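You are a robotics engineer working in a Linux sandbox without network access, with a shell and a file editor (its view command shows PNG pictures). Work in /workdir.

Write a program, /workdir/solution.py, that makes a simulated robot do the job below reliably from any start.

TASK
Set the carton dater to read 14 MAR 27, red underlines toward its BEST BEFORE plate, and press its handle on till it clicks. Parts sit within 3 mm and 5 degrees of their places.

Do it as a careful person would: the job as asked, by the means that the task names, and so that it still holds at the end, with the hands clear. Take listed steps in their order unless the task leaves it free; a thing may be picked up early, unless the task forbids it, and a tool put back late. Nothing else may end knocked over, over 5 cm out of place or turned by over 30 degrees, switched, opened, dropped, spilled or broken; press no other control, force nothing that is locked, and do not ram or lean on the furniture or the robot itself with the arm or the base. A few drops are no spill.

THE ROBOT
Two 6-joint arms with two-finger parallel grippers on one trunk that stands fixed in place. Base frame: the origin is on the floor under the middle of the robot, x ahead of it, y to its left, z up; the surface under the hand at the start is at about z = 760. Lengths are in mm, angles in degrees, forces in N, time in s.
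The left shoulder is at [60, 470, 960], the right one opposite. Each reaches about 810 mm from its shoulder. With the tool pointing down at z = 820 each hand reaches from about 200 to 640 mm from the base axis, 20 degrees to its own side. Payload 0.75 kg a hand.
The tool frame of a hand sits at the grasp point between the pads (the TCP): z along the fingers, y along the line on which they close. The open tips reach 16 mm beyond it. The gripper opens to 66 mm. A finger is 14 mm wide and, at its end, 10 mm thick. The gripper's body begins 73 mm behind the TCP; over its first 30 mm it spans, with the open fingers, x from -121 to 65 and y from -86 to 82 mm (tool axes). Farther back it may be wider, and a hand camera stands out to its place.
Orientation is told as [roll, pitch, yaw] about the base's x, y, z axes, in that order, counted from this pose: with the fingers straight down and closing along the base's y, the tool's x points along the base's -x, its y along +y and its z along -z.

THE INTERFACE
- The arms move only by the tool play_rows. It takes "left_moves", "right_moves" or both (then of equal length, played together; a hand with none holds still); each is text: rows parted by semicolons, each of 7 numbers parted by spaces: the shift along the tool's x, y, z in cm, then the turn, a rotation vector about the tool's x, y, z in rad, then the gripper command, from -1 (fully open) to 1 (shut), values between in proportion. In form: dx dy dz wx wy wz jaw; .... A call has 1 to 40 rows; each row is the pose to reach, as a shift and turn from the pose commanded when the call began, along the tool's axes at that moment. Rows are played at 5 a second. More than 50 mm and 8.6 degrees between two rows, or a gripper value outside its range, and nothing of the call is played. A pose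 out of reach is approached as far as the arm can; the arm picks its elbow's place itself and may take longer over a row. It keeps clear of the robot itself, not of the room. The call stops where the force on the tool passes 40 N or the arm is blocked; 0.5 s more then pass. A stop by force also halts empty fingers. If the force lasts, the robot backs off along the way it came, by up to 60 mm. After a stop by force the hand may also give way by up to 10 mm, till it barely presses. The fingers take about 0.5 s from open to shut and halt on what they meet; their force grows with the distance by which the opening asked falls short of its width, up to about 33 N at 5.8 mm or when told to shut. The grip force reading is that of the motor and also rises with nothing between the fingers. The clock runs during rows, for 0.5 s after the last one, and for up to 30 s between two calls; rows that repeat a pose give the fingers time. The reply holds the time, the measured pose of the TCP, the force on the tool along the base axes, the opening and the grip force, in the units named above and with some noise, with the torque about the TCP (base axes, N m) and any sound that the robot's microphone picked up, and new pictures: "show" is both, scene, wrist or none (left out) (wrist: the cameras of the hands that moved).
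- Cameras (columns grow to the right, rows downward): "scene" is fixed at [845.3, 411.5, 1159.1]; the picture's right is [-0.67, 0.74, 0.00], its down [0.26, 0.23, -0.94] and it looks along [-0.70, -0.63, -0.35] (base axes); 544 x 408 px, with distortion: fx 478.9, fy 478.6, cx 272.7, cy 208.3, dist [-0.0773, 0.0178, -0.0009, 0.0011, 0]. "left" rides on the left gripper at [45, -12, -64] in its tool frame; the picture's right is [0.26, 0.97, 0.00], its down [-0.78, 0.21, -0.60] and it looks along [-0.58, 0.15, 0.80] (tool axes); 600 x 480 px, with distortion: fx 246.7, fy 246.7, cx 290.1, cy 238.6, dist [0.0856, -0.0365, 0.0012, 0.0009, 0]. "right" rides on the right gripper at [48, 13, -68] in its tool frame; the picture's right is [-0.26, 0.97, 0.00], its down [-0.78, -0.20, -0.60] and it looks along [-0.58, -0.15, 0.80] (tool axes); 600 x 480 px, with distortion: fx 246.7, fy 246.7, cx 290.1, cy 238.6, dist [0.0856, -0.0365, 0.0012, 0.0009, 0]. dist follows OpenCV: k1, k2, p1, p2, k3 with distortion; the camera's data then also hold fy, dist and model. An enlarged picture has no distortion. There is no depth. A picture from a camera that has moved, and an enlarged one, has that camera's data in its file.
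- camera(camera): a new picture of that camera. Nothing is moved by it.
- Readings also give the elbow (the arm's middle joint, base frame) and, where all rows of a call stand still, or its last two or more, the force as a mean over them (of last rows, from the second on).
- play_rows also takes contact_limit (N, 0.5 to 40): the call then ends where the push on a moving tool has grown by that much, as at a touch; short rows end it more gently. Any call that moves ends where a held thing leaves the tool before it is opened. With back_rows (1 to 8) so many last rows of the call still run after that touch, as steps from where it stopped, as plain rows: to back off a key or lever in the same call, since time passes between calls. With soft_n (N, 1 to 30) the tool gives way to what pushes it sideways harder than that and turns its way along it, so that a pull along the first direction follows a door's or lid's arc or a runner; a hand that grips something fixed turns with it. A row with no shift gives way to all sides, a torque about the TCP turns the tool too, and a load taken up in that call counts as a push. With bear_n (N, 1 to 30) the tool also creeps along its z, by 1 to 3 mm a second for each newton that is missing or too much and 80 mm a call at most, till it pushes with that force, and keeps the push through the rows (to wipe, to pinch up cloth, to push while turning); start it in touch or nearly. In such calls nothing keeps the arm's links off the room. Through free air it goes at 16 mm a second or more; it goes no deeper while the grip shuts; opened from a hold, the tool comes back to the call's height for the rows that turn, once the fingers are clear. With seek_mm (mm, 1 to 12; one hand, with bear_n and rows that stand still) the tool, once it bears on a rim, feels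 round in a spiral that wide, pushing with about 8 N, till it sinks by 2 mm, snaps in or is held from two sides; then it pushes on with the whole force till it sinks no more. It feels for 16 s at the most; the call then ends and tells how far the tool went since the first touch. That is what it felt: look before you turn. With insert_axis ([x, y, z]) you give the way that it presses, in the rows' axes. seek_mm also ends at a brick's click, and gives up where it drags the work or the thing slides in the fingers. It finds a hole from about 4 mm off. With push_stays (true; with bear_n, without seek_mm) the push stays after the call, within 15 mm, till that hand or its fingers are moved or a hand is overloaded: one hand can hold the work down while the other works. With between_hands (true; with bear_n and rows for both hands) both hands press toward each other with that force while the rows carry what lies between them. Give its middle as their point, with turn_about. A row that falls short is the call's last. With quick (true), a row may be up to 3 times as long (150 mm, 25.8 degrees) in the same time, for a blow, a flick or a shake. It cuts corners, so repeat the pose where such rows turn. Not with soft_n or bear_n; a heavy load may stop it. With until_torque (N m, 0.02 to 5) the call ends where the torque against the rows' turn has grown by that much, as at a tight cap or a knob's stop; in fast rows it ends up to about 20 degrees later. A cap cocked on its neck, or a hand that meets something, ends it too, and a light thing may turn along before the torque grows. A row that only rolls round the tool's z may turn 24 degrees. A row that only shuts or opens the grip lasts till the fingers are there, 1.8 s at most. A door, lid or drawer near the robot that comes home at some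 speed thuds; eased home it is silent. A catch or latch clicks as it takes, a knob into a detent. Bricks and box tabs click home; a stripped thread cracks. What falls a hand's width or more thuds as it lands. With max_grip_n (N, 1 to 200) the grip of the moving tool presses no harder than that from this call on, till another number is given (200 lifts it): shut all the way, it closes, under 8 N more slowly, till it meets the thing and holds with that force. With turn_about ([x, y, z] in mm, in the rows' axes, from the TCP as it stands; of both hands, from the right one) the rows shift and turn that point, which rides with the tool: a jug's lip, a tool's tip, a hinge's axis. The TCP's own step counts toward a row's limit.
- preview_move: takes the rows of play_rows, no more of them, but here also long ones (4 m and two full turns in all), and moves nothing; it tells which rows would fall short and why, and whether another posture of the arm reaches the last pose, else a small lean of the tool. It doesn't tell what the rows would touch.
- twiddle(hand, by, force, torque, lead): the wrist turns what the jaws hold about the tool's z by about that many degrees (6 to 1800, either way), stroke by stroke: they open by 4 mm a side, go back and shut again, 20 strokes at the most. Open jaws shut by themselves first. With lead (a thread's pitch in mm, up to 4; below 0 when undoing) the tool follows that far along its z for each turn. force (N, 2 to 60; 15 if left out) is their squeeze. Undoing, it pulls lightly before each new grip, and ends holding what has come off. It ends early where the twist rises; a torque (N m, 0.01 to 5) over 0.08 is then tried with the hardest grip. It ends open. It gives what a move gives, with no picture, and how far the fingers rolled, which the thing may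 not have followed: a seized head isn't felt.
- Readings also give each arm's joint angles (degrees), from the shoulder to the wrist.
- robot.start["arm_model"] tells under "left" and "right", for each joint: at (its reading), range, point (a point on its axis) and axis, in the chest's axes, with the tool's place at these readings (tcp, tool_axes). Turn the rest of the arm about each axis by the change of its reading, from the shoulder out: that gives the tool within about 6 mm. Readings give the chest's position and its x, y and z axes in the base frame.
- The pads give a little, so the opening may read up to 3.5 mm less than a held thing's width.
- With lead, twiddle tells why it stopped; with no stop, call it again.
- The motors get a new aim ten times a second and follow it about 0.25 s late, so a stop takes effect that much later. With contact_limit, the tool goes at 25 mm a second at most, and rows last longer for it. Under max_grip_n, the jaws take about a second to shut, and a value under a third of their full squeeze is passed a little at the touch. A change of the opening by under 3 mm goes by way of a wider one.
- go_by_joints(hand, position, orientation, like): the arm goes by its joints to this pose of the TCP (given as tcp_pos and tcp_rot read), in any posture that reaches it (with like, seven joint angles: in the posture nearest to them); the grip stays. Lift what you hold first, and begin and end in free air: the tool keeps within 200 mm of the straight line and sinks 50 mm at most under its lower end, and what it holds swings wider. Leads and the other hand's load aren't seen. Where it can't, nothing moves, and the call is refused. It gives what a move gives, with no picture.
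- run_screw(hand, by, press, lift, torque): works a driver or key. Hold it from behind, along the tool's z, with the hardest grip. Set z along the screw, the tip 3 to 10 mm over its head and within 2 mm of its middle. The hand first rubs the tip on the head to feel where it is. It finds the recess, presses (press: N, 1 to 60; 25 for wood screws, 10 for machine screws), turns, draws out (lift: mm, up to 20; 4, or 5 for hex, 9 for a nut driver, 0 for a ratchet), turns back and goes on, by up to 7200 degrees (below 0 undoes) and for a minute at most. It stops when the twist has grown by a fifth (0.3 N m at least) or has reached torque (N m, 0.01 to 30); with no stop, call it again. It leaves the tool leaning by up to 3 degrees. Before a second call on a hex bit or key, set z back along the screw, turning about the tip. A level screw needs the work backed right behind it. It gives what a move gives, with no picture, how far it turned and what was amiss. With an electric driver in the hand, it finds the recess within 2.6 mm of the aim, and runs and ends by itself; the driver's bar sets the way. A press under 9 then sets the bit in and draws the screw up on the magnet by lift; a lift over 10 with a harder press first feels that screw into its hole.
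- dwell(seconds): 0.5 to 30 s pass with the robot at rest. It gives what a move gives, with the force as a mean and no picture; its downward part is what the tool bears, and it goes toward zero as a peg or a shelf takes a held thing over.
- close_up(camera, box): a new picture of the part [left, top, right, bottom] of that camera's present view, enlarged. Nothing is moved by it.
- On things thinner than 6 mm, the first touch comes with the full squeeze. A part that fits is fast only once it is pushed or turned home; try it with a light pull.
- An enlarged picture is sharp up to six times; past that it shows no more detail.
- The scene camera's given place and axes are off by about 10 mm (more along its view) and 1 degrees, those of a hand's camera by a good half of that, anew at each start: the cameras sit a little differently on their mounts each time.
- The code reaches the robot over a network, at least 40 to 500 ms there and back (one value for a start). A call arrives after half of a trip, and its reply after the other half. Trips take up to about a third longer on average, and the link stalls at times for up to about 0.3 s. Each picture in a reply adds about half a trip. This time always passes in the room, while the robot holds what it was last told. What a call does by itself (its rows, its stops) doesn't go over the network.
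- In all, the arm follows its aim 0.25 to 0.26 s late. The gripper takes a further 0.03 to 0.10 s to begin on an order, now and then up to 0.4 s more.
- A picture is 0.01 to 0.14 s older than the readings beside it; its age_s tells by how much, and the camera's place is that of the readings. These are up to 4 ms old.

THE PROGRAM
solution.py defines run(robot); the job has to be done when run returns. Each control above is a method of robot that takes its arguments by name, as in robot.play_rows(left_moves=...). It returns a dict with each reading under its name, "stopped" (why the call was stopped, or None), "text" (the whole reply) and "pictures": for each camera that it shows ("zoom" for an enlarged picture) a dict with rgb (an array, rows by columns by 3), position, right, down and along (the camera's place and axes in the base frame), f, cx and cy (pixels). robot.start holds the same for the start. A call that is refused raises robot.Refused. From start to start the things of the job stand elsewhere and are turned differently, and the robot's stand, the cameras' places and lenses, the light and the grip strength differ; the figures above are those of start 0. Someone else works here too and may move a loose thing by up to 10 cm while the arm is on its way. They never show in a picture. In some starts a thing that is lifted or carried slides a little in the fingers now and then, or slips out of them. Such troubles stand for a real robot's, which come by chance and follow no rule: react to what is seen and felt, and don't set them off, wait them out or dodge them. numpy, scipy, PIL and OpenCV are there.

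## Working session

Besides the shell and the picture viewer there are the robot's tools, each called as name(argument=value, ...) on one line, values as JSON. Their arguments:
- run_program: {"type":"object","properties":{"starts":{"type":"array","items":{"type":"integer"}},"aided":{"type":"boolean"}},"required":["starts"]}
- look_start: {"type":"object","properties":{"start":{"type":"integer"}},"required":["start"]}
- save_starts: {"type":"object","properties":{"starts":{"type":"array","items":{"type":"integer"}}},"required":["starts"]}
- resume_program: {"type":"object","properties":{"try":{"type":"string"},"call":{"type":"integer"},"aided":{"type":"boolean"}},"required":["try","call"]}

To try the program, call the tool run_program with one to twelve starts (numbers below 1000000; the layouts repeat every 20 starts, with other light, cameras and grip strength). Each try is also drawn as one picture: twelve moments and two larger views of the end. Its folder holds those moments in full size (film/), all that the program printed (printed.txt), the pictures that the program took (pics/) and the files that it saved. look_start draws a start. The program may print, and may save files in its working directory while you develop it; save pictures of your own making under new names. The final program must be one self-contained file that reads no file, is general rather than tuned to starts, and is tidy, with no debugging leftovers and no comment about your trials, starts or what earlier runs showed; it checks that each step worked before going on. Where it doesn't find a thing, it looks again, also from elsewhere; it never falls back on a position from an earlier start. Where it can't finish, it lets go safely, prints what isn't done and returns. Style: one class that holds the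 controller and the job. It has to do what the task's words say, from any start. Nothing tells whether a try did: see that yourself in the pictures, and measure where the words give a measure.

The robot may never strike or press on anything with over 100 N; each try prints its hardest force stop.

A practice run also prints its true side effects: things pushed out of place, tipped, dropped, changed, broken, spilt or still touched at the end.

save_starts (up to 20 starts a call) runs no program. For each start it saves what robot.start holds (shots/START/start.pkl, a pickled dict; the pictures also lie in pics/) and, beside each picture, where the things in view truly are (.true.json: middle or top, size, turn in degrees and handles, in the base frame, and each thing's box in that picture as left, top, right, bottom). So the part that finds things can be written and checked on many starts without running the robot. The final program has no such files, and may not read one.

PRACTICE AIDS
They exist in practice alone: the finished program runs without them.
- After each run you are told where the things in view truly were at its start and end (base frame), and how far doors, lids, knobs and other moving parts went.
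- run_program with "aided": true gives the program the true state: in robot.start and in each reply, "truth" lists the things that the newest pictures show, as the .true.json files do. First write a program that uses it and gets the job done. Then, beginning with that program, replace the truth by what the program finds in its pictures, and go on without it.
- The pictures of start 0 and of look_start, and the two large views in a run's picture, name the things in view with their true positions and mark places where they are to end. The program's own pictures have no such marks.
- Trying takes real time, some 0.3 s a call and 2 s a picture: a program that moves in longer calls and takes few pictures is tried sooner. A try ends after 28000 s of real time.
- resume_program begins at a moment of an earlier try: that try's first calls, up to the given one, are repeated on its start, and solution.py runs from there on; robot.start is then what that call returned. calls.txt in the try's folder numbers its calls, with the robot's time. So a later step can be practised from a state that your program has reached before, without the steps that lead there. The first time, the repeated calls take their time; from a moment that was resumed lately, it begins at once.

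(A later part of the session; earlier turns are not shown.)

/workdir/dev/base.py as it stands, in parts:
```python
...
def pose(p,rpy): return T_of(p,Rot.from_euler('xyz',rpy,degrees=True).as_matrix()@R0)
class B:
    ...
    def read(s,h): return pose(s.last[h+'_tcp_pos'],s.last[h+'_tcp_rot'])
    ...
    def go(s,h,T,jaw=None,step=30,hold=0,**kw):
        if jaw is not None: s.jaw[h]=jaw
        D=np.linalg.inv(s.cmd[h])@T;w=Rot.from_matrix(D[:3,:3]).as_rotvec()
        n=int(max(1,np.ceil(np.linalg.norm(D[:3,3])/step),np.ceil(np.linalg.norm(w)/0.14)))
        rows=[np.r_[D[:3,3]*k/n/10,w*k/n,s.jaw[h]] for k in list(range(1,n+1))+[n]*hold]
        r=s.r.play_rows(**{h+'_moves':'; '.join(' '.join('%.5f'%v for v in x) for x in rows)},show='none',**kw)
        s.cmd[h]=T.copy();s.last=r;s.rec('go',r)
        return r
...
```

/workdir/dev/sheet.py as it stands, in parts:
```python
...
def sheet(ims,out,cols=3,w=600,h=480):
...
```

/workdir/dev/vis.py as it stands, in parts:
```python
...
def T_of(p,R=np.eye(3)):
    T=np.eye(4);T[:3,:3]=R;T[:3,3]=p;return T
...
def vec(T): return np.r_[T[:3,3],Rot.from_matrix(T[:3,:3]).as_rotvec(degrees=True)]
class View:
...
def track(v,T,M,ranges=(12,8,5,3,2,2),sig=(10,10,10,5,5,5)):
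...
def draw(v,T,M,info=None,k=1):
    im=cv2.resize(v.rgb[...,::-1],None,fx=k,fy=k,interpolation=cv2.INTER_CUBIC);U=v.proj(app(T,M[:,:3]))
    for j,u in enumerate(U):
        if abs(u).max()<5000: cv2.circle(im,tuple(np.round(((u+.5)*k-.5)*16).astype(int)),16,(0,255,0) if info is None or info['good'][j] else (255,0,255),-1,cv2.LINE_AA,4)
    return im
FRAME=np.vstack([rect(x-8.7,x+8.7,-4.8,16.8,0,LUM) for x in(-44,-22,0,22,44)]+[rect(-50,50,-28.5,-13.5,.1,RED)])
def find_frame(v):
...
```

```bash
cd /workdir/dev; cat > t2.py <<'E'
import pickle;from vis import *;from sheet import sheet;from base import pose
np.set_printoptions(precision=2,suppress=True,linewidth=200)
log,pics=pickle.load(open('../runs/004_start0/data.pkl','rb'))
sheet([p[3]['rgb'][...,::-1] for p in pics[:6]],'a.png')
F=None;rows=[]
cm={l[1]['clock']:l[2]['right'] for l in log}
for p in pics[5:]:
    v=View(p[3])
    if F is None: F,i=find_frame(v);F0=F
    F,i=track(v,F,FRAME,(4,2,2))
    rd=pose(p[4]['right_tcp_pos'],p[4]['right_tcp_rot']);tr=F0@inv(F)@rd
    c=cm[p[4]['clock']];rows.append((c,rd,tr))
    print(c[:3,3]-[430,-130,840],rd[:3,3]-[430,-130,840],tr[:3,3]-rd[:3,3],vec(F0@inv(F))[3:],p[4]['right_joint angles'],p[4]['right_mean force'] if 'right_mean force' in p[4] else '')
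E
python3 t2.py
```

```text
[0. 0. 0.] [0.6 0.1 5.1] [-0.2   0.09 -0.  ] [-0.07 -0.17 -0.01] [42.5, 36.8, 0.0, 76.7, 0.1, 66.3, -29.4] [0.95, 0.42, 1.07]
[1.5 0.  0. ] [ 0.3 -0.2  3.9] [-0.53  0.14 -0.01] [-0.05 -0.6  -0.03] [42.5, 36.9, 0.0, 76.8, 0.1, 66.3, -29.4] 
[3. 0. 0.] [ 0.1 -0.4  2.4] [ 2.48  0.03 -0.01] [0.25 1.78 0.09] [42.5, 37.1, 0.0, 76.8, 0.1, 66.3, -29.5] 
[4.5 0.  0. ] [ 0.5 -0.6  1.3] [0.14 0.24 0.32] [-0.05 -0.17  0.01] [42.4, 37.3, 0.0, 76.6, 0.1, 66.4, -29.7] 
[6. 0. 0.] [ 2.2 -0.9  0.5] [-0.1   0.33 -0.02] [-0.09 -0.33 -0.02] [42.3, 37.6, 0.0, 76.2, 0.1, 66.5, -29.9] 
[7.5 0.  0. ] [ 3.6 -0.3  0.6] [-0.07  0.06  0.17] [-0.09 -0.11 -0.02] [42.2, 37.9, 0.0, 75.7, 0.1, 66.8, -29.9] 
[9. 0. 0.] [ 5.8 -0.2  0.7] [ 0.08 -0.04  0.28] [-0.22 -0.18 -0.05] [42.1, 38.1, 0.0, 75.2, 0.1, 67.0, -30.1] 
[7.5 0.  0. ] [6.  0.  0.8] [ 0.46 -0.21  0.19] [-0.15  0.22 -0.03] [42.1, 38.1, 0.0, 75.2, 0.1, 67.0, -30.1] 
[6. 0. 0.] [ 5.9 -0.1  0.6] [ 0.24 -0.26  0.17] [-0.14  0.03 -0.04] [42.1, 38.2, 0.0, 75.2, 0.1, 67.0, -30.1] 
[4.5 0.  0. ] [ 5.  -1.2 -1.3] [ 1.32 -0.42 -0.24] [0.06 1.22 0.05] [42.1, 38.2, 0.0, 75.6, 0.1, 66.8, -30.1] 
[3. 0. 0.] [ 2.7 -2.  -3.6] [ 3.56 -0.73 -0.65] [0.78 3.56 0.33] [42.2, 38.2, 0.0, 76.1, 0.1, 66.6, -29.9] 
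[1.5 0.  0. ] [ 1.4 -1.9 -4.3] [ 3.55 -0.44 -0.46] [0.78 3.52 0.32] [42.3, 38.2, 0.0, 76.2, 0.1, 66.6, -29.8] 
[0. 0. 0.] [-0.4 -1.4 -5.2] [ 3.    0.02 -0.47] [0.59 3.06 0.23] [42.4, 38.2, 0.0, 76.4, 0.1, 66.6, -29.7] 
[-1.5  0.   0. ] [-2.4 -2.5 -7.3] [ 2.96  0.23 -0.45] [0.7  3.25 0.28] [42.5, 38.2, 0.0, 76.8, 0.1, 66.5, -29.6] 
[-3.  0.  0.] [-4.1 -3.3 -9.3] [ 3.34  0.26 -0.37] [0.92 3.69 0.4 ] [42.6, 38.1, 0.0, 77.3, 0.1, 66.3, -29.5] 
[-4.5  0.   0. ] [ -5.9  -3.4 -10.3] [ 3.34  0.24 -0.18] [1.14 3.86 0.46] [42.7, 38.1, 0.0, 77.6, 0.1, 66.2, -29.4] 
[-6.  0.  0.] [ -7.7  -3.5 -12.2] [ 3.14  0.61 -0.06] [1.1  3.85 0.45] [42.9, 38.1, 0.0, 78.0, 0.1, 66.0, -29.2] 
[-7.5  0.   0. ] [ -9.1  -3.8 -13.5] [2.76 1.09 0.01] [0.82 3.58 0.41] [42.9, 38.1, 0.0, 78.3, 0.1, 65.8, -29.1] 
[-9.  0.  0.] [-10.7  -4.2 -14.7] [2.82 1.17 0.12] [0.92 3.68 0.43] [43.0, 38.0, 0.0, 78.6, 0.1, 65.6, -29.0] 
[-7.5  0.   0. ] [-10.9  -4.2 -14.5] [2.4  1.55 0.  ] [0.75 3.16 0.34] [43.0, 38.0, 0.0, 78.7, 0.1, 65.6, -29.0] 
[-6.  0.  0.] [-10.9  -4.1 -14.2] [ 1.07  1.85 -0.25] [0.6  1.53 0.27] [43.0, 37.9, 0.0, 78.7, 0.1, 65.6, -29.0] 
[-4.5  0.   0. ] [-10.7  -4.  -13.1] [ 2.03  1.89 -0.18] [0.7  2.58 0.3 ] [43.0, 37.9, 0.0, 78.6, 0.1, 65.8, -29.0] 
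[-3.  0.  0.] [ -8.8  -3.4 -10.9] [ 0.1   2.21 -0.47] [0.11 0.24 0.16] [42.9, 37.8, 0.0, 78.2, 0.1, 66.0, -29.2] 
[-1.5  0.   0. ] [-6.9 -3.1 -8.7] [-0.09  1.72 -0.57] [ 0.13 -0.03  0.14] [42.8, 37.8, 0.0, 77.8, 0.1, 66.2, -29.3] 
[0. 0. 0.] [-4.6 -2.2 -6.5] [-0.14  1.28 -0.36] [ 0.06 -0.29  0.1 ] [42.7, 37.8, 0.0, 77.3, 0.1, 66.3, -29.4] 
[0.  1.5 0. ] [-3.1 -0.9 -4.7] [-0.02  1.27 -0.32] [ 0.02 -0.25  0.05] [42.7, 37.8, 0.0, 76.9, 0.1, 66.5, -29.4] 
[0. 3. 0.] [-2.8 -0.6 -4.3] [-0.1   1.2  -0.23] [ 0.   -0.36  0.04] [42.7, 37.8, 0.0, 76.8, 0.1, 66.5, -29.4] 
[0.  4.5 0. ] [-2.3  0.6 -2.5] [ 0.02  0.99 -0.  ] [ 0.09 -0.3   0.04] [42.8, 37.8, 0.0, 76.4, 0.1, 66.7, -29.3] 
[0. 6. 0.] [-1.9  3.2 -0.3] [0.32 0.54 0.1 ] [ 0.07 -0.41 -0.01] [42.9, 37.8, 0.0, 76.0, 0.1, 66.9, -29.1] 
[0.  7.5 0. ] [-1.3  4.2  0.8] [0.48 0.09 0.29] [ 0.12 -0.12 -0.01] [43.0, 37.9, 0.0, 75.6, 0.1, 67.1, -29.1] 
[0. 9. 0.] [-1.9  5.7  1. ] [1.24 0.3  0.56] [ 0.16  0.27 -0.01] [43.2, 38.0, 0.0, 75.4, 0.1, 67.2, -28.9] 
[0.  7.5 0. ] [-1.7  5.9  1.1] [1.43 0.08 0.56] [0.33 0.37 0.03] [43.2, 38.0, 0.0, 75.3, 0.1, 67.2, -28.9] 
[0. 6. 0.] [-1.6  6.   1.1] [1.25 0.24 0.58] [ 0.18  0.26 -0.  ] [43.2, 38.0, 0.0, 75.3, 0.1, 67.3, -28.9] 
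[0.  4.5 0. ] [-1.2  5.6  1. ] [0.43 0.18 0.45] [ 0.15 -0.22 -0.  ] [43.1, 38.1, 0.0, 75.3, 0.1, 67.2, -29.0] 
[0. 3. 0.] [-1.8  3.7 -1.7] [0.77 0.47 0.22] [0.19 0.27 0.06] [43.0, 38.1, 0.0, 75.8, 0.1, 66.9, -29.1] 
[0.  1.5 0. ] [-2.3  2.  -3.2] [0.8  0.58 0.2 ] [0.23 0.51 0.08] [42.9, 38.1, 0.0, 76.1, 0.1, 66.8, -29.2] 
[0. 0. 0.] [-2.3  0.2 -4.9] [1.29 0.75 0.18] [0.27 0.97 0.11] [42.8, 38.1, 0.0, 76.5, 0.1, 66.6, -29.3] 
[ 0.  -1.5  0. ] [-1.8 -1.4 -5.3] [-0.43  1.06 -0.23] [ 0.   -0.44  0.05] [42.6, 38.1, 0.0, 76.6, 0.1, 66.6, -29.5] 
[ 0. -3.  0.] [-3.  -2.9 -7.7] [-0.6   1.4  -0.56] [ 0.03 -0.28  0.1 ] [42.5, 38.1, 0.0, 77.1, 0.1, 66.4, -29.6] 
[ 0.  -4.5  0. ] [-3.7 -5.5 -9.2] [-0.59  1.76 -0.61] [ 0.   -0.34  0.13] [42.3, 38.0, 0.0, 77.5, 0.1, 66.3, -29.8] 
[ 0. -6.  0.] [-3.4 -5.8 -9.4] [-0.62  1.75 -0.7 ] [-0.07 -0.31  0.12] [42.3, 38.0, 0.0, 77.6, 0.1, 66.2, -29.8] 
[ 0.  -7.5  0. ] [ -3.3  -8.  -11. ] [ 1.4   0.57 -1.86] [1.36 2.14 0.42] [42.1, 38.0, 0.0, 78.0, 0.1, 65.9, -30.0] 
[ 0. -9.  0.] [ -3.5 -10.2 -12.7] [ 1.55  0.49 -1.88] [1.3  2.75 0.47] [41.9, 38.0, 0.0, 78.4, 0.1, 65.8, -30.2] 
[ 0.  -7.5  0. ] [ -3.6 -10.3 -12.6] [ 0.15  1.18 -0.99] [0.42 1.36 0.27] [41.9, 37.9, 0.0, 78.5, 0.1, 65.7, -30.2] 
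[ 0. -6.  0.] [ -3.6 -10.2 -12.3] [-0.63  1.41 -0.88] [0.27 0.5  0.23] [41.9, 37.9, 0.0, 78.5, 0.1, 65.7, -30.2] 
[ 0.  -4.5  0. ] [ -3.6  -9.1 -11.1] [-0.84  1.6  -0.91] [-0.05 -0.17  0.14] [42.0, 37.8, 0.0, 78.2, 0.1, 65.9, -30.1] 
[ 0. -3.  0.] [ -3.8  -8.3 -10.8] [ 0.53  1.25 -0.71] [0.36 1.18 0.23] [42.1, 37.8, 0.0, 78.1, 0.1, 66.0, -30.0] 
[ 0.  -1.5  0. ] [-3.5 -6.3 -8.5] [-0.72  1.64 -0.56] [-0.08 -0.25  0.11] [42.3, 37.8, 0.0, 77.8, 0.1, 66.2, -29.8] 
[0. 0. 0.] [-3.2 -5.  -7.2] [-0.62  1.32 -0.5 ] [ 0.06 -0.47  0.1 ] [42.4, 37.8, 0.0, 77.5, 0.1, 66.3, -29.7] 
[0.  0.  1.5] [-3.2 -4.8 -6.7] [-0.57  1.29 -0.48] [ 0.02 -0.37  0.08] [42.4, 37.8, 0.0, 77.4, 0.1, 66.4, -29.7] 
[0. 0. 3.] [-3.6 -4.5 -6.4] [-0.69  1.11 -0.54] [ 0.05 -0.46  0.08] [42.4, 37.8, 0.0, 77.3, 0.1, 66.6, -29.7] 
[0.  0.  4.5] [-3.5 -4.3 -5. ] [-0.66  1.24 -0.41] [ 0.07 -0.42  0.08] [42.4, 37.8, 0.0, 77.1, 0.1, 66.9, -29.7] 
[0. 0. 6.] [-3.3 -4.1 -4.3] [-0.57  0.99 -0.47] [ 0.01 -0.53  0.06] [42.4, 37.7, 0.0, 77.0, 0.1, 67.0, -29.7] 
[0.  0.  7.5] [-3.6 -4.3 -3.7] [-0.41  1.33 -0.57] [-0.04 -0.39  0.06] [42.4, 37.7, 0.0, 76.9, 0.1, 67.2, -29.7] 
[0. 0. 9.] [-3.9 -4.4 -3.3] [-0.71  1.3  -0.43] [ 0.   -0.4   0.04] [42.5, 37.7, 0.0, 76.8, 0.1, 67.5, -29.7] 
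[0.  0.  7.5] [-3.7 -3.8 -2.5] [-0.71  1.24 -0.49] [-0.1  -0.52  0.02] [42.5, 37.7, 0.0, 76.7, 0.1, 67.5, -29.6] 
[0. 0. 6.] [-3.4 -3.4 -2.2] [-0.63  0.94 -0.32] [ 0.12 -0.46  0.04] [42.5, 37.7, 0.0, 76.7, 0.1, 67.5, -29.6] 
[0.  0.  4.5] [-2.9 -3.4 -1.9] [-0.5   1.09 -0.21] [ 0.02 -0.49  0.03] [42.5, 37.7, 0.0, 76.6, 0.1, 67.4, -29.6] 
[0. 0. 3.] [-2.3 -2.7 -1.7] [-0.32  0.63 -0.19] [ 0.05 -0.41  0.03] [42.5, 37.7, 0.0, 76.6, 0.1, 67.1, -29.6] 
[0.  0.  1.5] [-1.7 -1.9 -2.1] [-0.3   0.81 -0.25] [-0.05 -0.45  0.03] [42.5, 37.7, 0.0, 76.6, 0.1, 66.8, -29.6] 
[0. 0. 0.] [-1.4 -1.6 -2.2] [-0.4   0.86 -0.24] [-0.1  -0.61  0.02] [42.5, 37.7, 0.0, 76.7, 0.1, 66.7, -29.6] 
[ 0.   0.  -1.5] [-1.4 -1.5 -2.5] [-0.5   0.74 -0.37] [-0.02 -0.51  0.03] [42.5, 37.7, 0.0, 76.7, 0.1, 66.6, -29.6] 
[ 0.  0. -3.] [-0.7 -0.8 -2.6] [-0.25  0.85 -0.01] [ 0.04 -0.22  0.05] [42.5, 37.7, 0.0, 76.7, 0.1, 66.3, -29.6] 
[ 0.   0.  -4.5] [-0.3 -0.4 -3. ] [-0.52  0.89 -0.14] [-0.03 -0.44  0.03] [42.5, 37.7, 0.0, 76.8, 0.1, 66.0, -29.6] 
[ 0.  0. -6.] [-0.3 -0.6 -3.7] [-0.57  0.91 -0.15] [-0.05 -0.53  0.03] [42.5, 37.7, 0.0, 76.8, 0.1, 65.9, -29.6] 
[ 0.   0.  -7.5] [ 0.1 -0.2 -4.2] [-0.37  1.03 -0.1 ] [-0.08 -0.43  0.03] [42.5, 37.7, 0.0, 76.9, 0.1, 65.6, -29.6] 
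[ 0.  0. -9.] [-0.2 -0.4 -4.7] [-0.38  1.07 -0.05] [-0.03 -0.43  0.04] [42.5, 37.8, 0.0, 77.0, 0.1, 65.6, -29.6] 
[ 0.   0.  -7.5] [-0.2 -0.4 -5.1] [-0.23  1.17  0.17] [-0.01 -0.13  0.07] [42.5, 37.8, 0.0, 77.0, 0.1, 65.5, -29.6] 
[ 0.  0. -6.] [-0.4 -0.6 -5.4] [-0.21  1.29  0.07] [-0.04 -0.18  0.07] [42.5, 37.8, 0.0, 77.1, 0.1, 65.5, -29.6] 
[ 0.   0.  -4.5] [-0.8 -1.1 -5.5] [-0.23  1.1  -0.17] [ 0.02 -0.43  0.08] [42.5, 37.8, 0.0, 77.1, 0.1, 65.6, -29.6] 
[ 0.  0. -3.] [-1.5 -1.4 -5.6] [-0.34  1.31 -0.31] [ 0.04 -0.35  0.09] [42.5, 37.8, 0.0, 77.1, 0.1, 65.8, -29.6] 
[ 0.   0.  -1.5] [-2.1 -2.  -5.3] [-0.66  1.19 -0.36] [ 0.   -0.44  0.09] [42.5, 37.8, 0.0, 77.1, 0.1, 66.1, -29.6] 
[0. 0. 0.] [-2.4 -2.3 -5.1] [-0.74  1.06 -0.38] [ 0.1  -0.45  0.1 ] [42.5, 37.8, 0.0, 77.0, 0.1, 66.3, -29.6] 
[0. 0. 0.] [-2.  -2.2 -4.8] [-0.52  1.12 -0.23] [ 0.03 -0.39  0.05] [42.5, 37.8, 0.0, 77.0, 0.1, 66.4, -29.6] [-0.62, -0.64, -0.12]
[0. 0. 0.] [-1.9 -2.1 -4.6] [-0.47  1.05 -0.17] [ 0.03 -0.32  0.05] [42.5, 37.8, 0.0, 76.9, 0.1, 66.4, -29.6] [-0.37, -0.4, -0.13]
[0. 0. 0.] [-1.9 -2.  -4.4] [-0.42  1.15 -0.21] [-0.   -0.34  0.05] [42.5, 37.8, 0.0, 76.9, 0.1, 66.4, -29.6] [-0.17, -0.24, -0.24]
```

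View /workdir/dev/a.png

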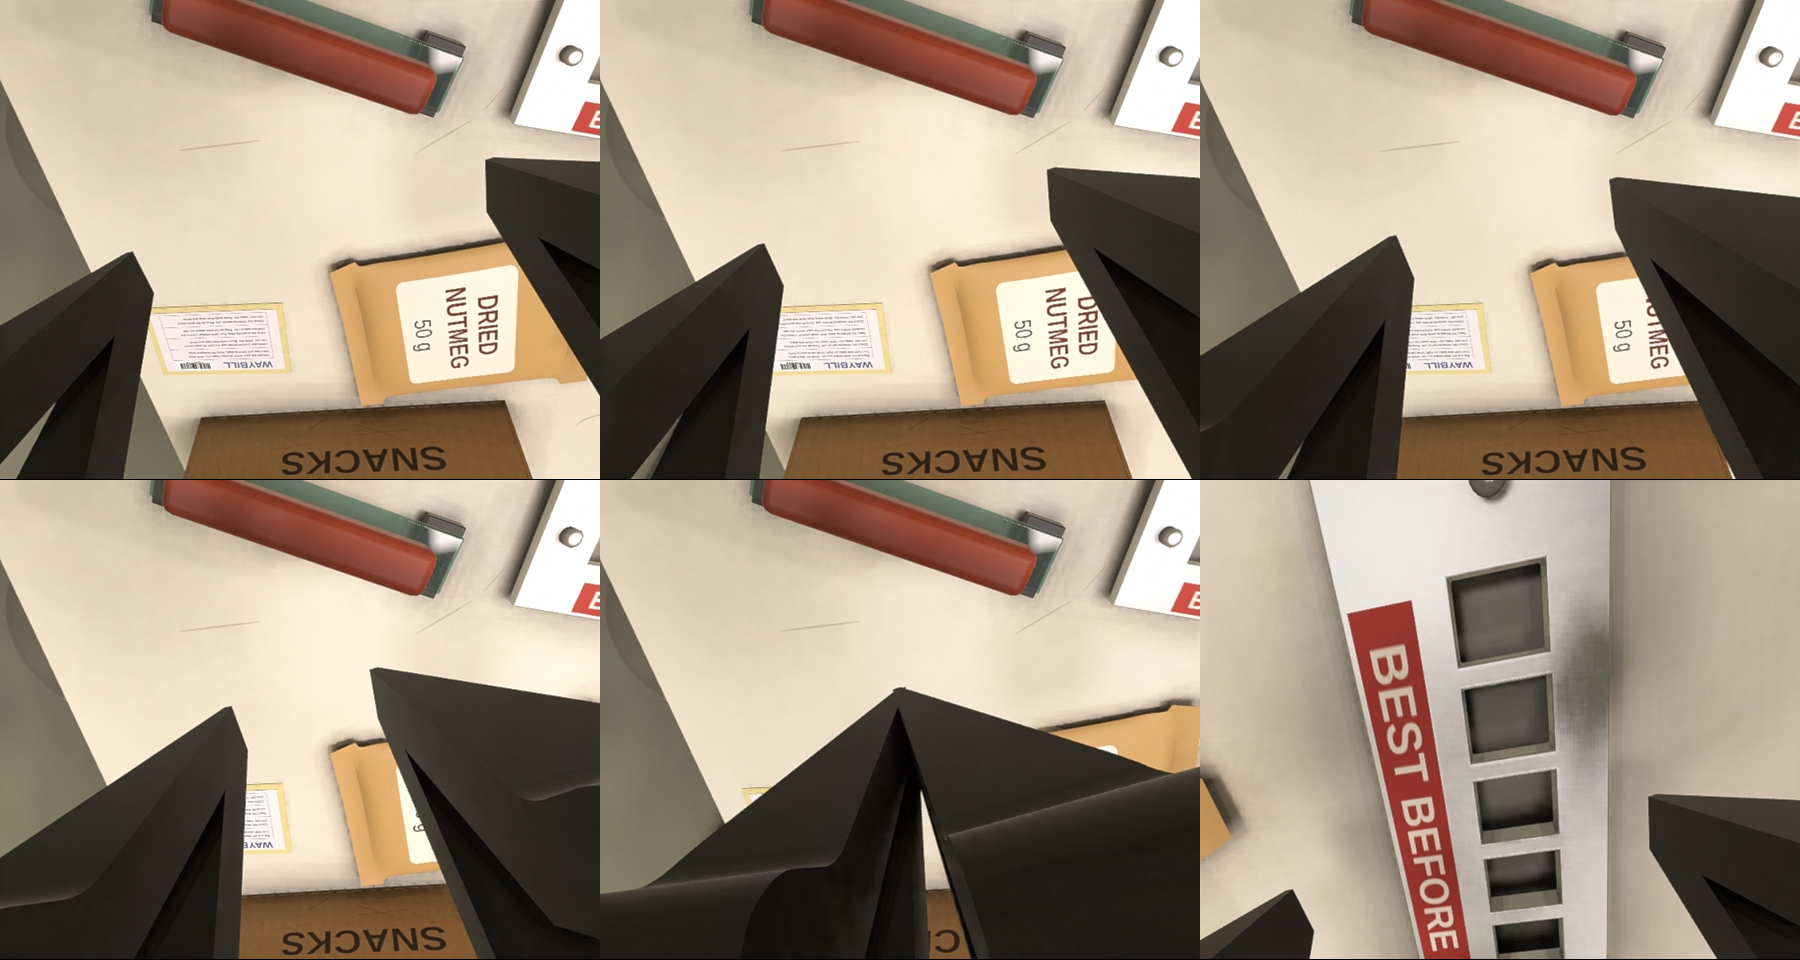

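```bash
cd /workdir/dev; cat > kin.py <<'E'
import numpy as np
from scipy.spatial.transform import Rotation as Rot
from vis import T_of,inv
L1,A1,L2,L3=305.94,np.radians(11.31),300.,200.
SH={'left':np.array([60,470,960.]),'right':np.array([60,-470,960.])}
def Rz(a):return Rot.from_euler('z',a).as_matrix()
def Ry(a):return Rot.from_euler('y',a).as_matrix()
def Rx(a):return Rot.from_euler('x',a).as_matrix()
def fk(h,q):
    q=np.radians(q);R=Rz(q[0]);p=SH[h]+R@Ry(q[1]+A1)@[0,0,L1];R=R@Ry(q[1]+q[2])
    p=p+R@[0,0,L2];R=R@Rz(q[3])@Ry(q[4])@Rz(q[5])
    return T_of(p+R@[0,0,L3],R)
def ik(h,T):
    w=T[:3,3]-L3*T[:3,2]-SH[h];r=np.hypot(*w[:2]);d=np.linalg.norm(w)
    q0=np.arctan2(w[1],w[0]);a=np.arccos(np.clip((L1**2+d*d-L2**2)/(2*L1*d),-1,1));e=np.arccos(np.clip((d*d-L1**2-L2**2)/(2*L1*L2),-1,1))
    q1=np.arctan2(r,w[2])-a-A1;q2=e+A1
    R=(Rz(q0)@Ry(q1+q2)).T@T[:3,:3]
    return np.r_[np.degrees([q0,q1,q2]),Rot.from_matrix(R).as_euler('ZYZ',degrees=True)]
E
cat > t3.py <<'E'
import pickle;from vis import *;from base import pose;from kin import *
np.set_printoptions(precision=2,suppress=True,linewidth=200)
log,pics=pickle.load(open('../runs/004_start0/data.pkl','rb'))
q0=None
for k,(tag,r,c) in enumerate(log):
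    q=ik('right',pose(r['right_tcp_pos'],r['right_tcp_rot']));qc=ik('right',c['right'])
    if k<7: print(q,r['right_joint angles'],r['right_grip_width'])
    if q0 is not None and k<56 or k>76: print(k,'dcmd',(qc-qc0)[[0,1,2,4,5]],'dq',(q-q0)[[0,1,2,4,5]],'err',qc-q,r['clock'])
    q0,qc0=q,qc
E
python3 t3.py
cat > t4.py <<'E'
import pickle;from vis import *;from sheet import sheet
log,pics=pickle.load(open('../runs/004_start0/data.pkl','rb'))
L=[]
for p in (pics[6],pics[16]):
    v=View(p[3]);T,i=find_frame(v);L.append(draw(v,T,FRAME,i,2)[:,400:1100]);print(vec(T))
cv2.imwrite('a.png',np.hstack(L))
E
python3 t4.py
```

```text
[27.78  2.96 99.07  0.17 79.57 27.74] [27.8, 3.1, 0.0, 98.9, 0.2, 79.7, 27.7] 65.9
[27.81  2.9  99.16  0.17 79.55 27.77] [27.8, 3.0, 0.0, 99.0, 0.2, 79.6, 27.8] 53.0
1 dcmd [0. 0. 0. 0. 0.] dq [ 0.03 -0.06  0.08 -0.02  0.03] err [ 0.17 -1.36  0.5  -0.17 -0.75  0.21] 4.7
[27.79  2.84 99.19  0.17 79.58 27.75] [27.8, 3.0, 0.0, 99.1, 0.2, 79.6, 27.8] 39.7
2 dcmd [0. 0. 0. 0. 0.] dq [-0.01 -0.06  0.03  0.02 -0.01] err [ 0.19 -1.3   0.47 -0.17 -0.78  0.23] 7.2
[27.8   2.78 99.25  0.17 79.58 27.76] [27.8, 2.9, 0.0, 99.1, 0.2, 79.6, 27.8] 26.1
3 dcmd [0. 0. 0. 0. 0.] dq [ 0.01 -0.06  0.06  0.    0.01] err [ 0.18 -1.24  0.41 -0.17 -0.78  0.22] 9.7
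[27.8   2.77 99.2   0.17 79.64 27.76] [27.8, 2.8, 0.0, 99.2, 0.2, 79.6, 27.8] 0.1
4 dcmd [0. 0. 0. 0. 0.] dq [ 0.   -0.01 -0.04  0.06  0.  ] err [ 0.18 -1.22  0.45 -0.17 -0.84  0.22] 12.2
[ 42.39  32.14  73.55   0.12  74.72 -29.14] [42.4, 32.3, 0.0, 73.4, 0.1, 74.7, -29.2] 65.7
5 dcmd [ 14.6   31.32 -27.17  -4.15 -57.4 ] dq [ 14.59  29.37 -25.66  -4.91 -56.9 ] err [ 0.19  0.73 -1.06 -0.12 -0.07 -0.28] 15.1
[ 42.48  36.62  76.94   0.16  66.18 -29.38] [42.5, 36.8, 0.0, 76.7, 0.1, 66.3, -29.4] 65.7
6 dcmd [ 0.    4.25  4.61 -8.86  0.  ] dq [ 0.1   4.48  3.4  -8.54 -0.24] err [ 0.1   0.5   0.15 -0.16 -0.39 -0.04] 16.8
7 dcmd [-0.12  0.21 -0.38  0.17 -0.12] dq [0.04 0.13 0.01 0.04 0.08] err [-0.06  0.57 -0.24 -0.05 -0.25 -0.23] 18.4
8 dcmd [-0.11  0.21 -0.38  0.18 -0.11] dq [-0.02  0.16  0.02 -0.04 -0.23] err [-0.15  0.62 -0.64 -0.1  -0.03 -0.12] 19.9
9 dcmd [-0.11  0.21 -0.39  0.18 -0.11] dq [-0.04  0.27 -0.26  0.22 -0.04] err [-0.23  0.56 -0.76 -0.08 -0.07 -0.19] 21.3
10 dcmd [-0.11  0.21 -0.39  0.18 -0.11] dq [-0.16  0.27 -0.32  0.06 -0.16] err [-0.18  0.51 -0.83 -0.08  0.05 -0.15] 22.8
11 dcmd [-0.11  0.21 -0.39  0.18 -0.11] dq [-0.09  0.3  -0.57  0.32 -0.23] err [-0.21  0.42 -0.66 -0.17 -0.09 -0.04] 24.3
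12 dcmd [-0.11  0.21 -0.4   0.18 -0.11] dq [-0.12  0.28 -0.54  0.21 -0.09] err [-0.2   0.36 -0.51 -0.08 -0.12 -0.07] 25.8
13 dcmd [ 0.11 -0.21  0.4  -0.18  0.11] dq [ 0.    0.05 -0.11  0.06  0.  ] err [-0.08  0.1  -0.01 -0.08 -0.36  0.05] 27.3
14 dcmd [ 0.11 -0.21  0.39 -0.18  0.11] dq [-0.   -0.01  0.06 -0.05 -0.  ] err [ 0.03 -0.11  0.32 -0.08 -0.49  0.16] 28.8
15 dcmd [ 0.11 -0.21  0.39 -0.18  0.11] dq [-0.04 -0.02  0.43 -0.28 -0.05] err [ 0.18 -0.3   0.28 -0.12 -0.39  0.33] 30.3
16 dcmd [ 0.11 -0.21  0.39 -0.18  0.11] dq [ 0.1   0.01  0.47 -0.12  0.19] err [ 0.2  -0.52  0.19 -0.15 -0.45  0.26] 31.7
17 dcmd [ 0.11 -0.21  0.38 -0.18  0.11] dq [ 0.13 -0.05  0.24 -0.1   0.15] err [ 0.19 -0.67  0.33 -0.1  -0.52  0.22] 33.2
18 dcmd [ 0.12 -0.21  0.38 -0.17  0.12] dq [0.15 0.07 0.06 0.14 0.12] err [ 0.15 -0.95  0.65 -0.18 -0.83  0.22] 34.7
19 dcmd [ 0.12 -0.21  0.38 -0.17  0.12] dq [ 0.09 -0.03  0.5  -0.16  0.11] err [ 0.18 -1.13  0.53 -0.12 -0.84  0.22] 36.1
20 dcmd [ 0.12 -0.2   0.38 -0.17  0.12] dq [ 0.07 -0.01  0.45 -0.21  0.07] err [ 0.23 -1.32  0.46 -0.11 -0.8   0.26] 37.6
21 dcmd [ 0.12 -0.2   0.37 -0.17  0.12] dq [ 0.12 -0.08  0.36 -0.15  0.1 ] err [ 0.23 -1.44  0.47 -0.15 -0.82  0.28] 39.1
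22 dcmd [ 0.12 -0.2   0.37 -0.17  0.12] dq [ 0.14  0.06  0.3  -0.13  0.14] err [ 0.22 -1.71  0.54 -0.14 -0.86  0.26] 40.6
23 dcmd [ 0.12 -0.2   0.37 -0.17  0.12] dq [ 0.1  -0.05  0.37 -0.24  0.12] err [ 0.23 -1.86  0.54 -0.1  -0.79  0.25] 42.1
24 dcmd [ 0.12 -0.2   0.37 -0.17  0.12] dq [ 0.08 -0.07  0.38 -0.18  0.06] err [ 0.27 -1.99  0.52 -0.14 -0.77  0.31] 43.6
25 dcmd [-0.12  0.2  -0.37  0.17 -0.12] dq [ 0.02 -0.04  0.04  0.    0.02] err [ 0.14 -1.75  0.11 -0.14 -0.61  0.18] 45.1
26 dcmd [-0.12  0.2  -0.37  0.17 -0.12] dq [ 0.01 -0.01 -0.04  0.05  0.01] err [ 0.01 -1.53 -0.22 -0.14 -0.49  0.05] 46.5
27 dcmd [-0.12  0.2  -0.37  0.17 -0.12] dq [-0.01 -0.06 -0.12  0.18 -0.01] err [-0.1  -1.27 -0.47 -0.14 -0.51 -0.06] 48.0
28 dcmd [-0.12  0.2  -0.37  0.17 -0.12] dq [-0.1  -0.01 -0.45  0.24 -0.11] err [-0.11 -1.05 -0.39 -0.15 -0.58 -0.07] 49.5
29 dcmd [-0.12  0.2  -0.38  0.17 -0.12] dq [-0.13 -0.05 -0.38  0.21 -0.13] err [-0.1  -0.8  -0.38 -0.15 -0.62 -0.05] 51.0
30 dcmd [-0.12  0.21 -0.38  0.17 -0.12] dq [-0.09 -0.   -0.47  0.11 -0.08] err [-0.13 -0.59 -0.29 -0.12 -0.56 -0.09] 52.5
31 dcmd [ 0.13  0.19 -0.35  0.16  0.13] dq [-0.03  0.01 -0.4   0.08 -0.06] err [ 0.03 -0.41 -0.24 -0.19 -0.48  0.1 ] 53.9
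32 dcmd [ 0.13  0.19 -0.35  0.16  0.13] dq [ 0.04  0.01 -0.11  0.05  0.07] err [ 0.12 -0.23 -0.49 -0.09 -0.36  0.15] 55.4
33 dcmd [ 0.12  0.19 -0.36  0.16  0.12] dq [ 0.04  0.01 -0.4   0.3   0.02] err [ 0.2  -0.05 -0.44 -0.14 -0.5   0.25] 56.9
34 dcmd [ 0.12  0.19 -0.36  0.16  0.12] dq [ 0.2  -0.03 -0.4   0.08  0.21] err [ 0.13  0.18 -0.4  -0.12 -0.41  0.17] 58.4
35 dcmd [ 0.12  0.2  -0.36  0.16  0.12] dq [ 0.02  0.06 -0.35  0.2  -0.  ] err [ 0.23  0.31 -0.42 -0.17 -0.44  0.3 ] 59.8
36 dcmd [ 0.12  0.2  -0.36  0.17  0.12] dq [ 0.17  0.1  -0.22  0.12  0.17] err [ 0.19  0.42 -0.56 -0.17 -0.4   0.25] 61.3
37 dcmd [-0.12 -0.2   0.36 -0.17 -0.12] dq [ 0.    0.05 -0.11  0.06  0.  ] err [ 0.06  0.17 -0.09 -0.17 -0.62  0.13] 62.8
38 dcmd [-0.12 -0.2   0.36 -0.16 -0.12] dq [ 0.    0.03 -0.05  0.02  0.  ] err [-0.06 -0.05  0.32 -0.17 -0.81  0.  ] 64.3
39 dcmd [-0.12 -0.19  0.36 -0.16 -0.12] dq [-0.06  0.01 -0.   -0.01 -0.06] err [-0.12 -0.26  0.68 -0.17 -0.96 -0.06] 65.8
40 dcmd [-0.12 -0.19  0.36 -0.16 -0.12] dq [-0.11  0.04  0.48 -0.3  -0.1 ] err [-0.14 -0.49  0.55 -0.16 -0.82 -0.08] 67.2
41 dcmd [-0.13 -0.19  0.35 -0.16 -0.13] dq [-0.12 -0.07  0.45 -0.24 -0.13] err [-0.15 -0.61  0.45 -0.2  -0.74 -0.07] 68.7
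42 dcmd [-0.13 -0.19  0.35 -0.16 -0.13] dq [-0.15  0.06  0.24 -0.08 -0.14] err [-0.13 -0.87  0.56 -0.19 -0.82 -0.06] 70.1
43 dcmd [-0.13 -0.19  0.35 -0.16 -0.13] dq [-0.15 -0.04  0.16 -0.03 -0.13] err [-0.1  -1.01  0.74 -0.13 -0.95 -0.05] 71.6
44 dcmd [-0.13 -0.19  0.35 -0.16 -0.13] dq [-0.03  0.    0.51 -0.29 -0.02] err [-0.2  -1.2   0.58 -0.12 -0.82 -0.16] 73.1
45 dcmd [-0.13 -0.19  0.34 -0.16 -0.13] dq [-0.18 -0.05  0.42 -0.01 -0.18] err [-0.15 -1.33  0.5  -0.14 -0.96 -0.11] 74.6
46 dcmd [-0.13 -0.19  0.34 -0.15 -0.13] dq [-0.07 -0.04  0.11 -0.16 -0.09] err [-0.21 -1.49  0.73 -0.19 -0.96 -0.14] 76.0
47 dcmd [-0.13 -0.18  0.34 -0.15 -0.13] dq [-0.19  0.03  0.29 -0.1  -0.27] err [-0.15 -1.7   0.78 -0.17 -1.02  0.  ] 77.5
48 dcmd [-0.13 -0.18  0.34 -0.15 -0.13] dq [-0.19 -0.06  0.47 -0.28 -0.2 ] err [-0.09 -1.83  0.65 -0.2  -0.9   0.07] 79.0
49 dcmd [ 0.13  0.18 -0.34  0.15  0.13] dq [-0.   -0.03  0.04 -0.01 -0.  ] err [ 0.04 -1.61  0.27 -0.2  -0.73  0.2 ] 80.5
50 dcmd [ 0.13  0.18 -0.34  0.15  0.13] dq [ 0.04 -0.05  0.02 -0.03  0.08] err [ 0.12 -1.38 -0.09 -0.11 -0.56  0.25] 82.0
51 dcmd [ 0.13  0.19 -0.34  0.15  0.13] dq [ 0.07 -0.03 -0.2   0.15  0.15] err [ 0.18 -1.16 -0.23 -0.17 -0.55  0.23] 83.5
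52 dcmd [ 0.13  0.19 -0.34  0.16  0.13] dq [ 0.08  0.04 -0.15  0.1   0.08] err [ 0.22 -1.02 -0.42 -0.17 -0.49  0.28] 84.9
53 dcmd [ 0.13  0.19 -0.35  0.16  0.13] dq [ 0.14 -0.06 -0.38  0.22  0.13] err [ 0.21 -0.77 -0.39 -0.19 -0.55  0.27] 86.4
54 dcmd [ 0.13  0.19 -0.35  0.16  0.13] dq [ 0.1  -0.   -0.28  0.14  0.12] err [ 0.23 -0.58 -0.46 -0.15 -0.53  0.28] 87.8
55 dcmd [ 0.   -0.13 -0.08  0.21  0.  ] dq [ 0.02 -0.02 -0.07  0.09  0.02] err [ 0.21 -0.69 -0.47 -0.15 -0.41  0.27] 89.3
77 dcmd [ 0.   -0.13 -0.08  0.21  0.  ] dq [ 0.02  0.02 -0.1   0.39  0.05] err [ 0.06 -0.43 -0.01 -0.14 -0.55  0.11] 121.6
78 dcmd [ 0.   -0.13 -0.08  0.21  0.  ] dq [-0.02 -0.01 -0.03  0.17 -0.03] err [ 0.07 -0.55 -0.06 -0.18 -0.51  0.14] 123.1
79 dcmd [0. 0. 0. 0. 0.] dq [-0.02  0.04 -0.14  0.1  -0.02] err [ 0.1  -0.59  0.08 -0.18 -0.61  0.17] 127.2
80 dcmd [0. 0. 0. 0. 0.] dq [ 0.04 -0.02  0.   -0.03  0.07] err [ 0.06 -0.57  0.08 -0.09 -0.59  0.09] 131.3
81 dcmd [0. 0. 0. 0. 0.] dq [ 0.01 -0.   -0.03  0.04  0.01] err [ 0.05 -0.57  0.11 -0.09 -0.62  0.08] 135.3
[ 4.20012337e+02 -1.20425799e+02  7.79469789e+02  7.89245113e+00
 -1.52052836e-01  6.66517439e+01]
[ 418.6394207  -124.03436394  778.29056655    3.97834554   -3.13160348
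   66.4699328 ]
```

View /workdir/dev/a.png

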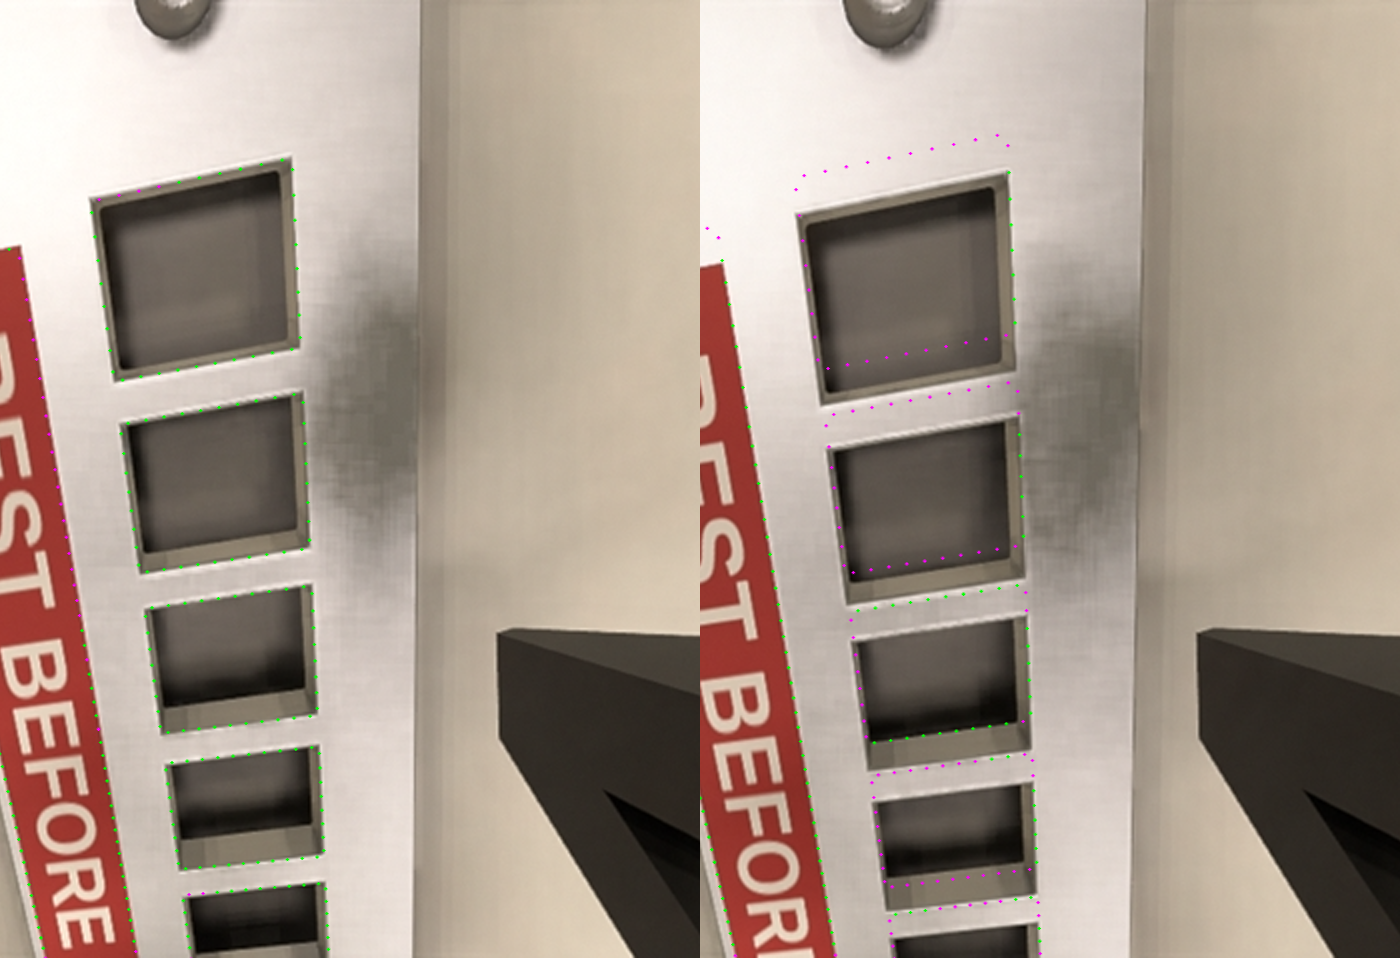

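```bash
cd /workdir; (cat dev/base.py; sed -n '4,$p' dev/kin.py) > solution.py; cat >> solution.py <<'E'
def run(robot):
    b=B(robot);rng=np.random.default_rng(int(abs(robot.start['left_tcp_pos'][0])*10));D=[]
    amp=np.array([.7,2.6,1.5,1.5,1.2,.8]);cen=np.array([0,-.6,0,0,-.5,0])
    for h,sg in(('right',-1),('left',1)):
        for P in ([420,sg*330,870],[340,sg*-40,870]):
            b.go(h,pose(P,[0,0,rng.uniform(-60,60)-sg*40]),hold=2);q0=ik(h,b.read(h))
            for k in range(30):
                q=ik(h,b.read(h));e=cen+amp*rng.uniform(-1,1,6)-np.clip(q-q0,-1.5,1.5)*.5;hold=int(rng.choice([0,2]));t0=b.last['clock']
                r=b.go(h,fk(h,q+e),step=50,hold=hold)
                D.append((h,P[0],hold,q,e,ik(h,b.read(h))-q,r['clock']-t0,r[h+'_wrist_force'],r['stopped']))
        b.go(h,pose([330,sg*400,1000],[0,0,0]))
    pickle.dump(D,open('data.pkl','wb'))
E
```

```text
(no output)
```

run_program(starts=[0,1,2])

```text
start 0: the program ran to its end; ended at 160 s after 126 calls; force stops 0; side effects: none; picture: runs/005_start0/film.png
truly, at the start (base frame, mm): dater frame middle [430.0, -130.0, 774.0], turned 72.0 degrees; digit seven block middle [388.0, 178.0, 781.0], turned -106.0 degrees; digit one block middle [365.0, 97.0, 781.0], turned -106.0 degrees; march block middle [448.0, 161.0, 781.0], turned -106.0 degrees; digit two block middle [436.0, 121.0, 781.0], turned -106.0 degrees; digit four block middle [414.0, 40.0, 781.0], turned -106.0 degrees; dater handle middle [373.0, -317.0, 794.0], turned -117.0 degrees; digit three block middle [354.0, 56.0, 781.0], turned -106.0 degrees; may block middle [377.0, 137.0, 781.0], turned -106.0 degrees; digit nine block middle [425.0, 80.0, 781.0], turned -106.0 degrees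; type case middle [401.0, 109.0, 767.0], turned -106.0 degrees; sealed nutmeg pouch middle [575.0, -235.0, 767.0]; waybill sticker middle [575.0, -420.0, 761.0], turned -94.0 degrees; label backing card middle [575.0, -420.0, 760.0], turned -94.0 degrees; teacup middle [570.0, 50.0, 791.0], turned 60.0 degrees; teacup middle [580.0, -70.0, 791.0], turned -70.0 degrees
truly, at the end (base frame, mm): dater frame middle [430.0, -130.0, 774.0], turned 72.0 degrees; digit seven block middle [388.0, 178.0, 781.0], turned -106.0 degrees; digit one block middle [365.0, 97.0, 781.0], turned -106.0 degrees; march block middle [448.0, 161.0, 781.0], turned -106.0 degrees; digit two block middle [436.0, 121.0, 781.0], turned -106.0 degrees; digit four block middle [414.0, 40.0, 781.0], turned -106.0 degrees; dater handle middle [373.0, -317.0, 794.0], turned -117.0 degrees; waybill sticker middle [575.0, -420.0, 761.0], turned -94.0 degrees; label backing card middle [575.0, -420.0, 760.0], turned -94.0 degrees; may block middle [377.0, 137.0, 781.0], turned -106.0 degrees; open mango pouch middle [610.0, 365.0, 768.0]; type case middle [401.0, 109.0, 767.0], turned -106.0 degrees; sealed nutmeg pouch middle [575.0, -235.0, 767.0]; thank-you card middle [560.0, 190.0, 761.0], turned -95.0 degrees; digit nine block middle [425.0, 80.0, 781.0], turned -106.0 degrees; digit three block middle [354.0, 56.0, 781.0], turned -106.0 degrees
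truly, parts that move: mailing box lid turns from 0 (shut) to 110 (open) degrees: 105 at the start, 105 to 109.9 on the way, 109.9 at the end

start 1: the program ran to its end; ended at 177 s after 126 calls; force stops 0; side effects: none; picture: runs/005_start1/film.png
truly, at the start (base frame, mm): dater frame middle [372.0, -107.0, 774.0], turned 32.0 degrees; digit seven block middle [299.0, 180.0, 781.0], turned -89.0 degrees; digit one block middle [301.0, 96.0, 781.0], turned -89.0 degrees; march block middle [361.0, 182.0, 781.0], turned -89.0 degrees; digit two block middle [362.0, 140.0, 781.0], turned -89.0 degrees; digit four block middle [363.0, 56.0, 781.0], turned -89.0 degrees; dater handle middle [387.0, -416.0, 794.0], turned -16.0 degrees; digit nine block middle [363.0, 98.0, 781.0], turned -89.0 degrees; digit three block middle [301.0, 54.0, 781.0], turned -89.0 degrees; may block middle [300.0, 138.0, 781.0], turned -89.0 degrees; type case middle [331.0, 118.0, 767.0], turned -89.0 degrees; waybill sticker middle [575.0, -420.0, 761.0], turned -94.0 degrees; label backing card middle [575.0, -420.0, 760.0], turned -94.0 degrees; teacup middle [570.0, 50.0, 791.0], turned 60.0 degrees; sealed nutmeg pouch middle [575.0, -235.0, 767.0]; thank-you card middle [560.0, 190.0, 761.0], turned -95.0 degrees
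truly, at the end (base frame, mm): dater frame middle [372.0, -107.0, 774.0], turned 32.0 degrees; digit seven block middle [299.0, 180.0, 781.0], turned -89.0 degrees; digit one block middle [301.0, 96.0, 781.0], turned -89.0 degrees; march block middle [361.0, 182.0, 781.0], turned -89.0 degrees; digit two block middle [362.0, 140.0, 781.0], turned -89.0 degrees; digit four block middle [363.0, 56.0, 781.0], turned -89.0 degrees; dater handle middle [387.0, -416.0, 794.0], turned -16.0 degrees; waybill sticker middle [575.0, -420.0, 761.0], turned -94.0 degrees; label backing card middle [575.0, -420.0, 760.0], turned -94.0 degrees; may block middle [300.0, 138.0, 781.0], turned -89.0 degrees; open mango pouch middle [610.0, 365.0, 768.0]; type case middle [331.0, 118.0, 767.0], turned -89.0 degrees; digit nine block middle [363.0, 98.0, 781.0], turned -89.0 degrees; sealed nutmeg pouch middle [575.0, -235.0, 767.0]; thank-you card middle [560.0, 190.0, 761.0], turned -95.0 degrees; digit three block middle [301.0, 54.0, 781.0], turned -89.0 degrees

start 2: the program ran to its end; ended at 151 s after 126 calls; force stops 0; side effects: none; picture: runs/005_start2/film.png
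truly, at the start (base frame, mm): dater frame middle [457.0, -97.0, 774.0], turned -141.0 degrees; digit seven block middle [389.0, 251.0, 781.0], turned -77.0 degrees; digit one block middle [408.0, 170.0, 781.0], turned -77.0 degrees; march block middle [449.0, 266.0, 781.0], turned -77.0 degrees; digit two block middle [459.0, 225.0, 781.0], turned -77.0 degrees; digit four block middle [478.0, 143.0, 781.0], turned -77.0 degrees; dater handle middle [425.0, -224.0, 794.0], turned 166.0 degrees; digit three block middle [418.0, 129.0, 781.0], turned -77.0 degrees; may block middle [398.0, 211.0, 781.0], turned -77.0 degrees; digit nine block middle [468.0, 184.0, 781.0], turned -77.0 degrees; type case middle [433.0, 197.0, 767.0], turned -77.0 degrees; sealed nutmeg pouch middle [625.0, -85.0, 767.0]; waybill sticker middle [625.0, -270.0, 761.0], turned -94.0 degrees; label backing card middle [625.0, -270.0, 760.0], turned -94.0 degrees
truly, at the end (base frame, mm): dater frame middle [457.0, -97.0, 774.0], turned -141.0 degrees; digit seven block middle [389.0, 251.0, 781.0], turned -77.0 degrees; digit one block middle [408.0, 170.0, 781.0], turned -77.0 degrees; march block middle [449.0, 266.0, 781.0], turned -77.0 degrees; digit two block middle [459.0, 225.0, 781.0], turned -77.0 degrees; digit four block middle [478.0, 143.0, 781.0], turned -77.0 degrees; dater handle middle [425.0, -224.0, 794.0], turned 166.0 degrees; may block middle [398.0, 211.0, 781.0], turned -77.0 degrees; type case middle [433.0, 197.0, 767.0], turned -77.0 degrees; digit nine block middle [468.0, 184.0, 781.0], turned -77.0 degrees; digit three block middle [418.0, 129.0, 781.0], turned -77.0 degrees; thank-you card middle [610.0, 340.0, 761.0], turned -95.0 degrees; waybill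 sticker middle [625.0, -270.0, 761.0], turned -94.0 degrees; label backing card middle [625.0, -270.0, 760.0], turned -94.0 degrees; teacup middle [620.0, 200.0, 791.0], turned 60.0 degrees; open mango pouch middle [660.0, 515.0, 768.0]
```

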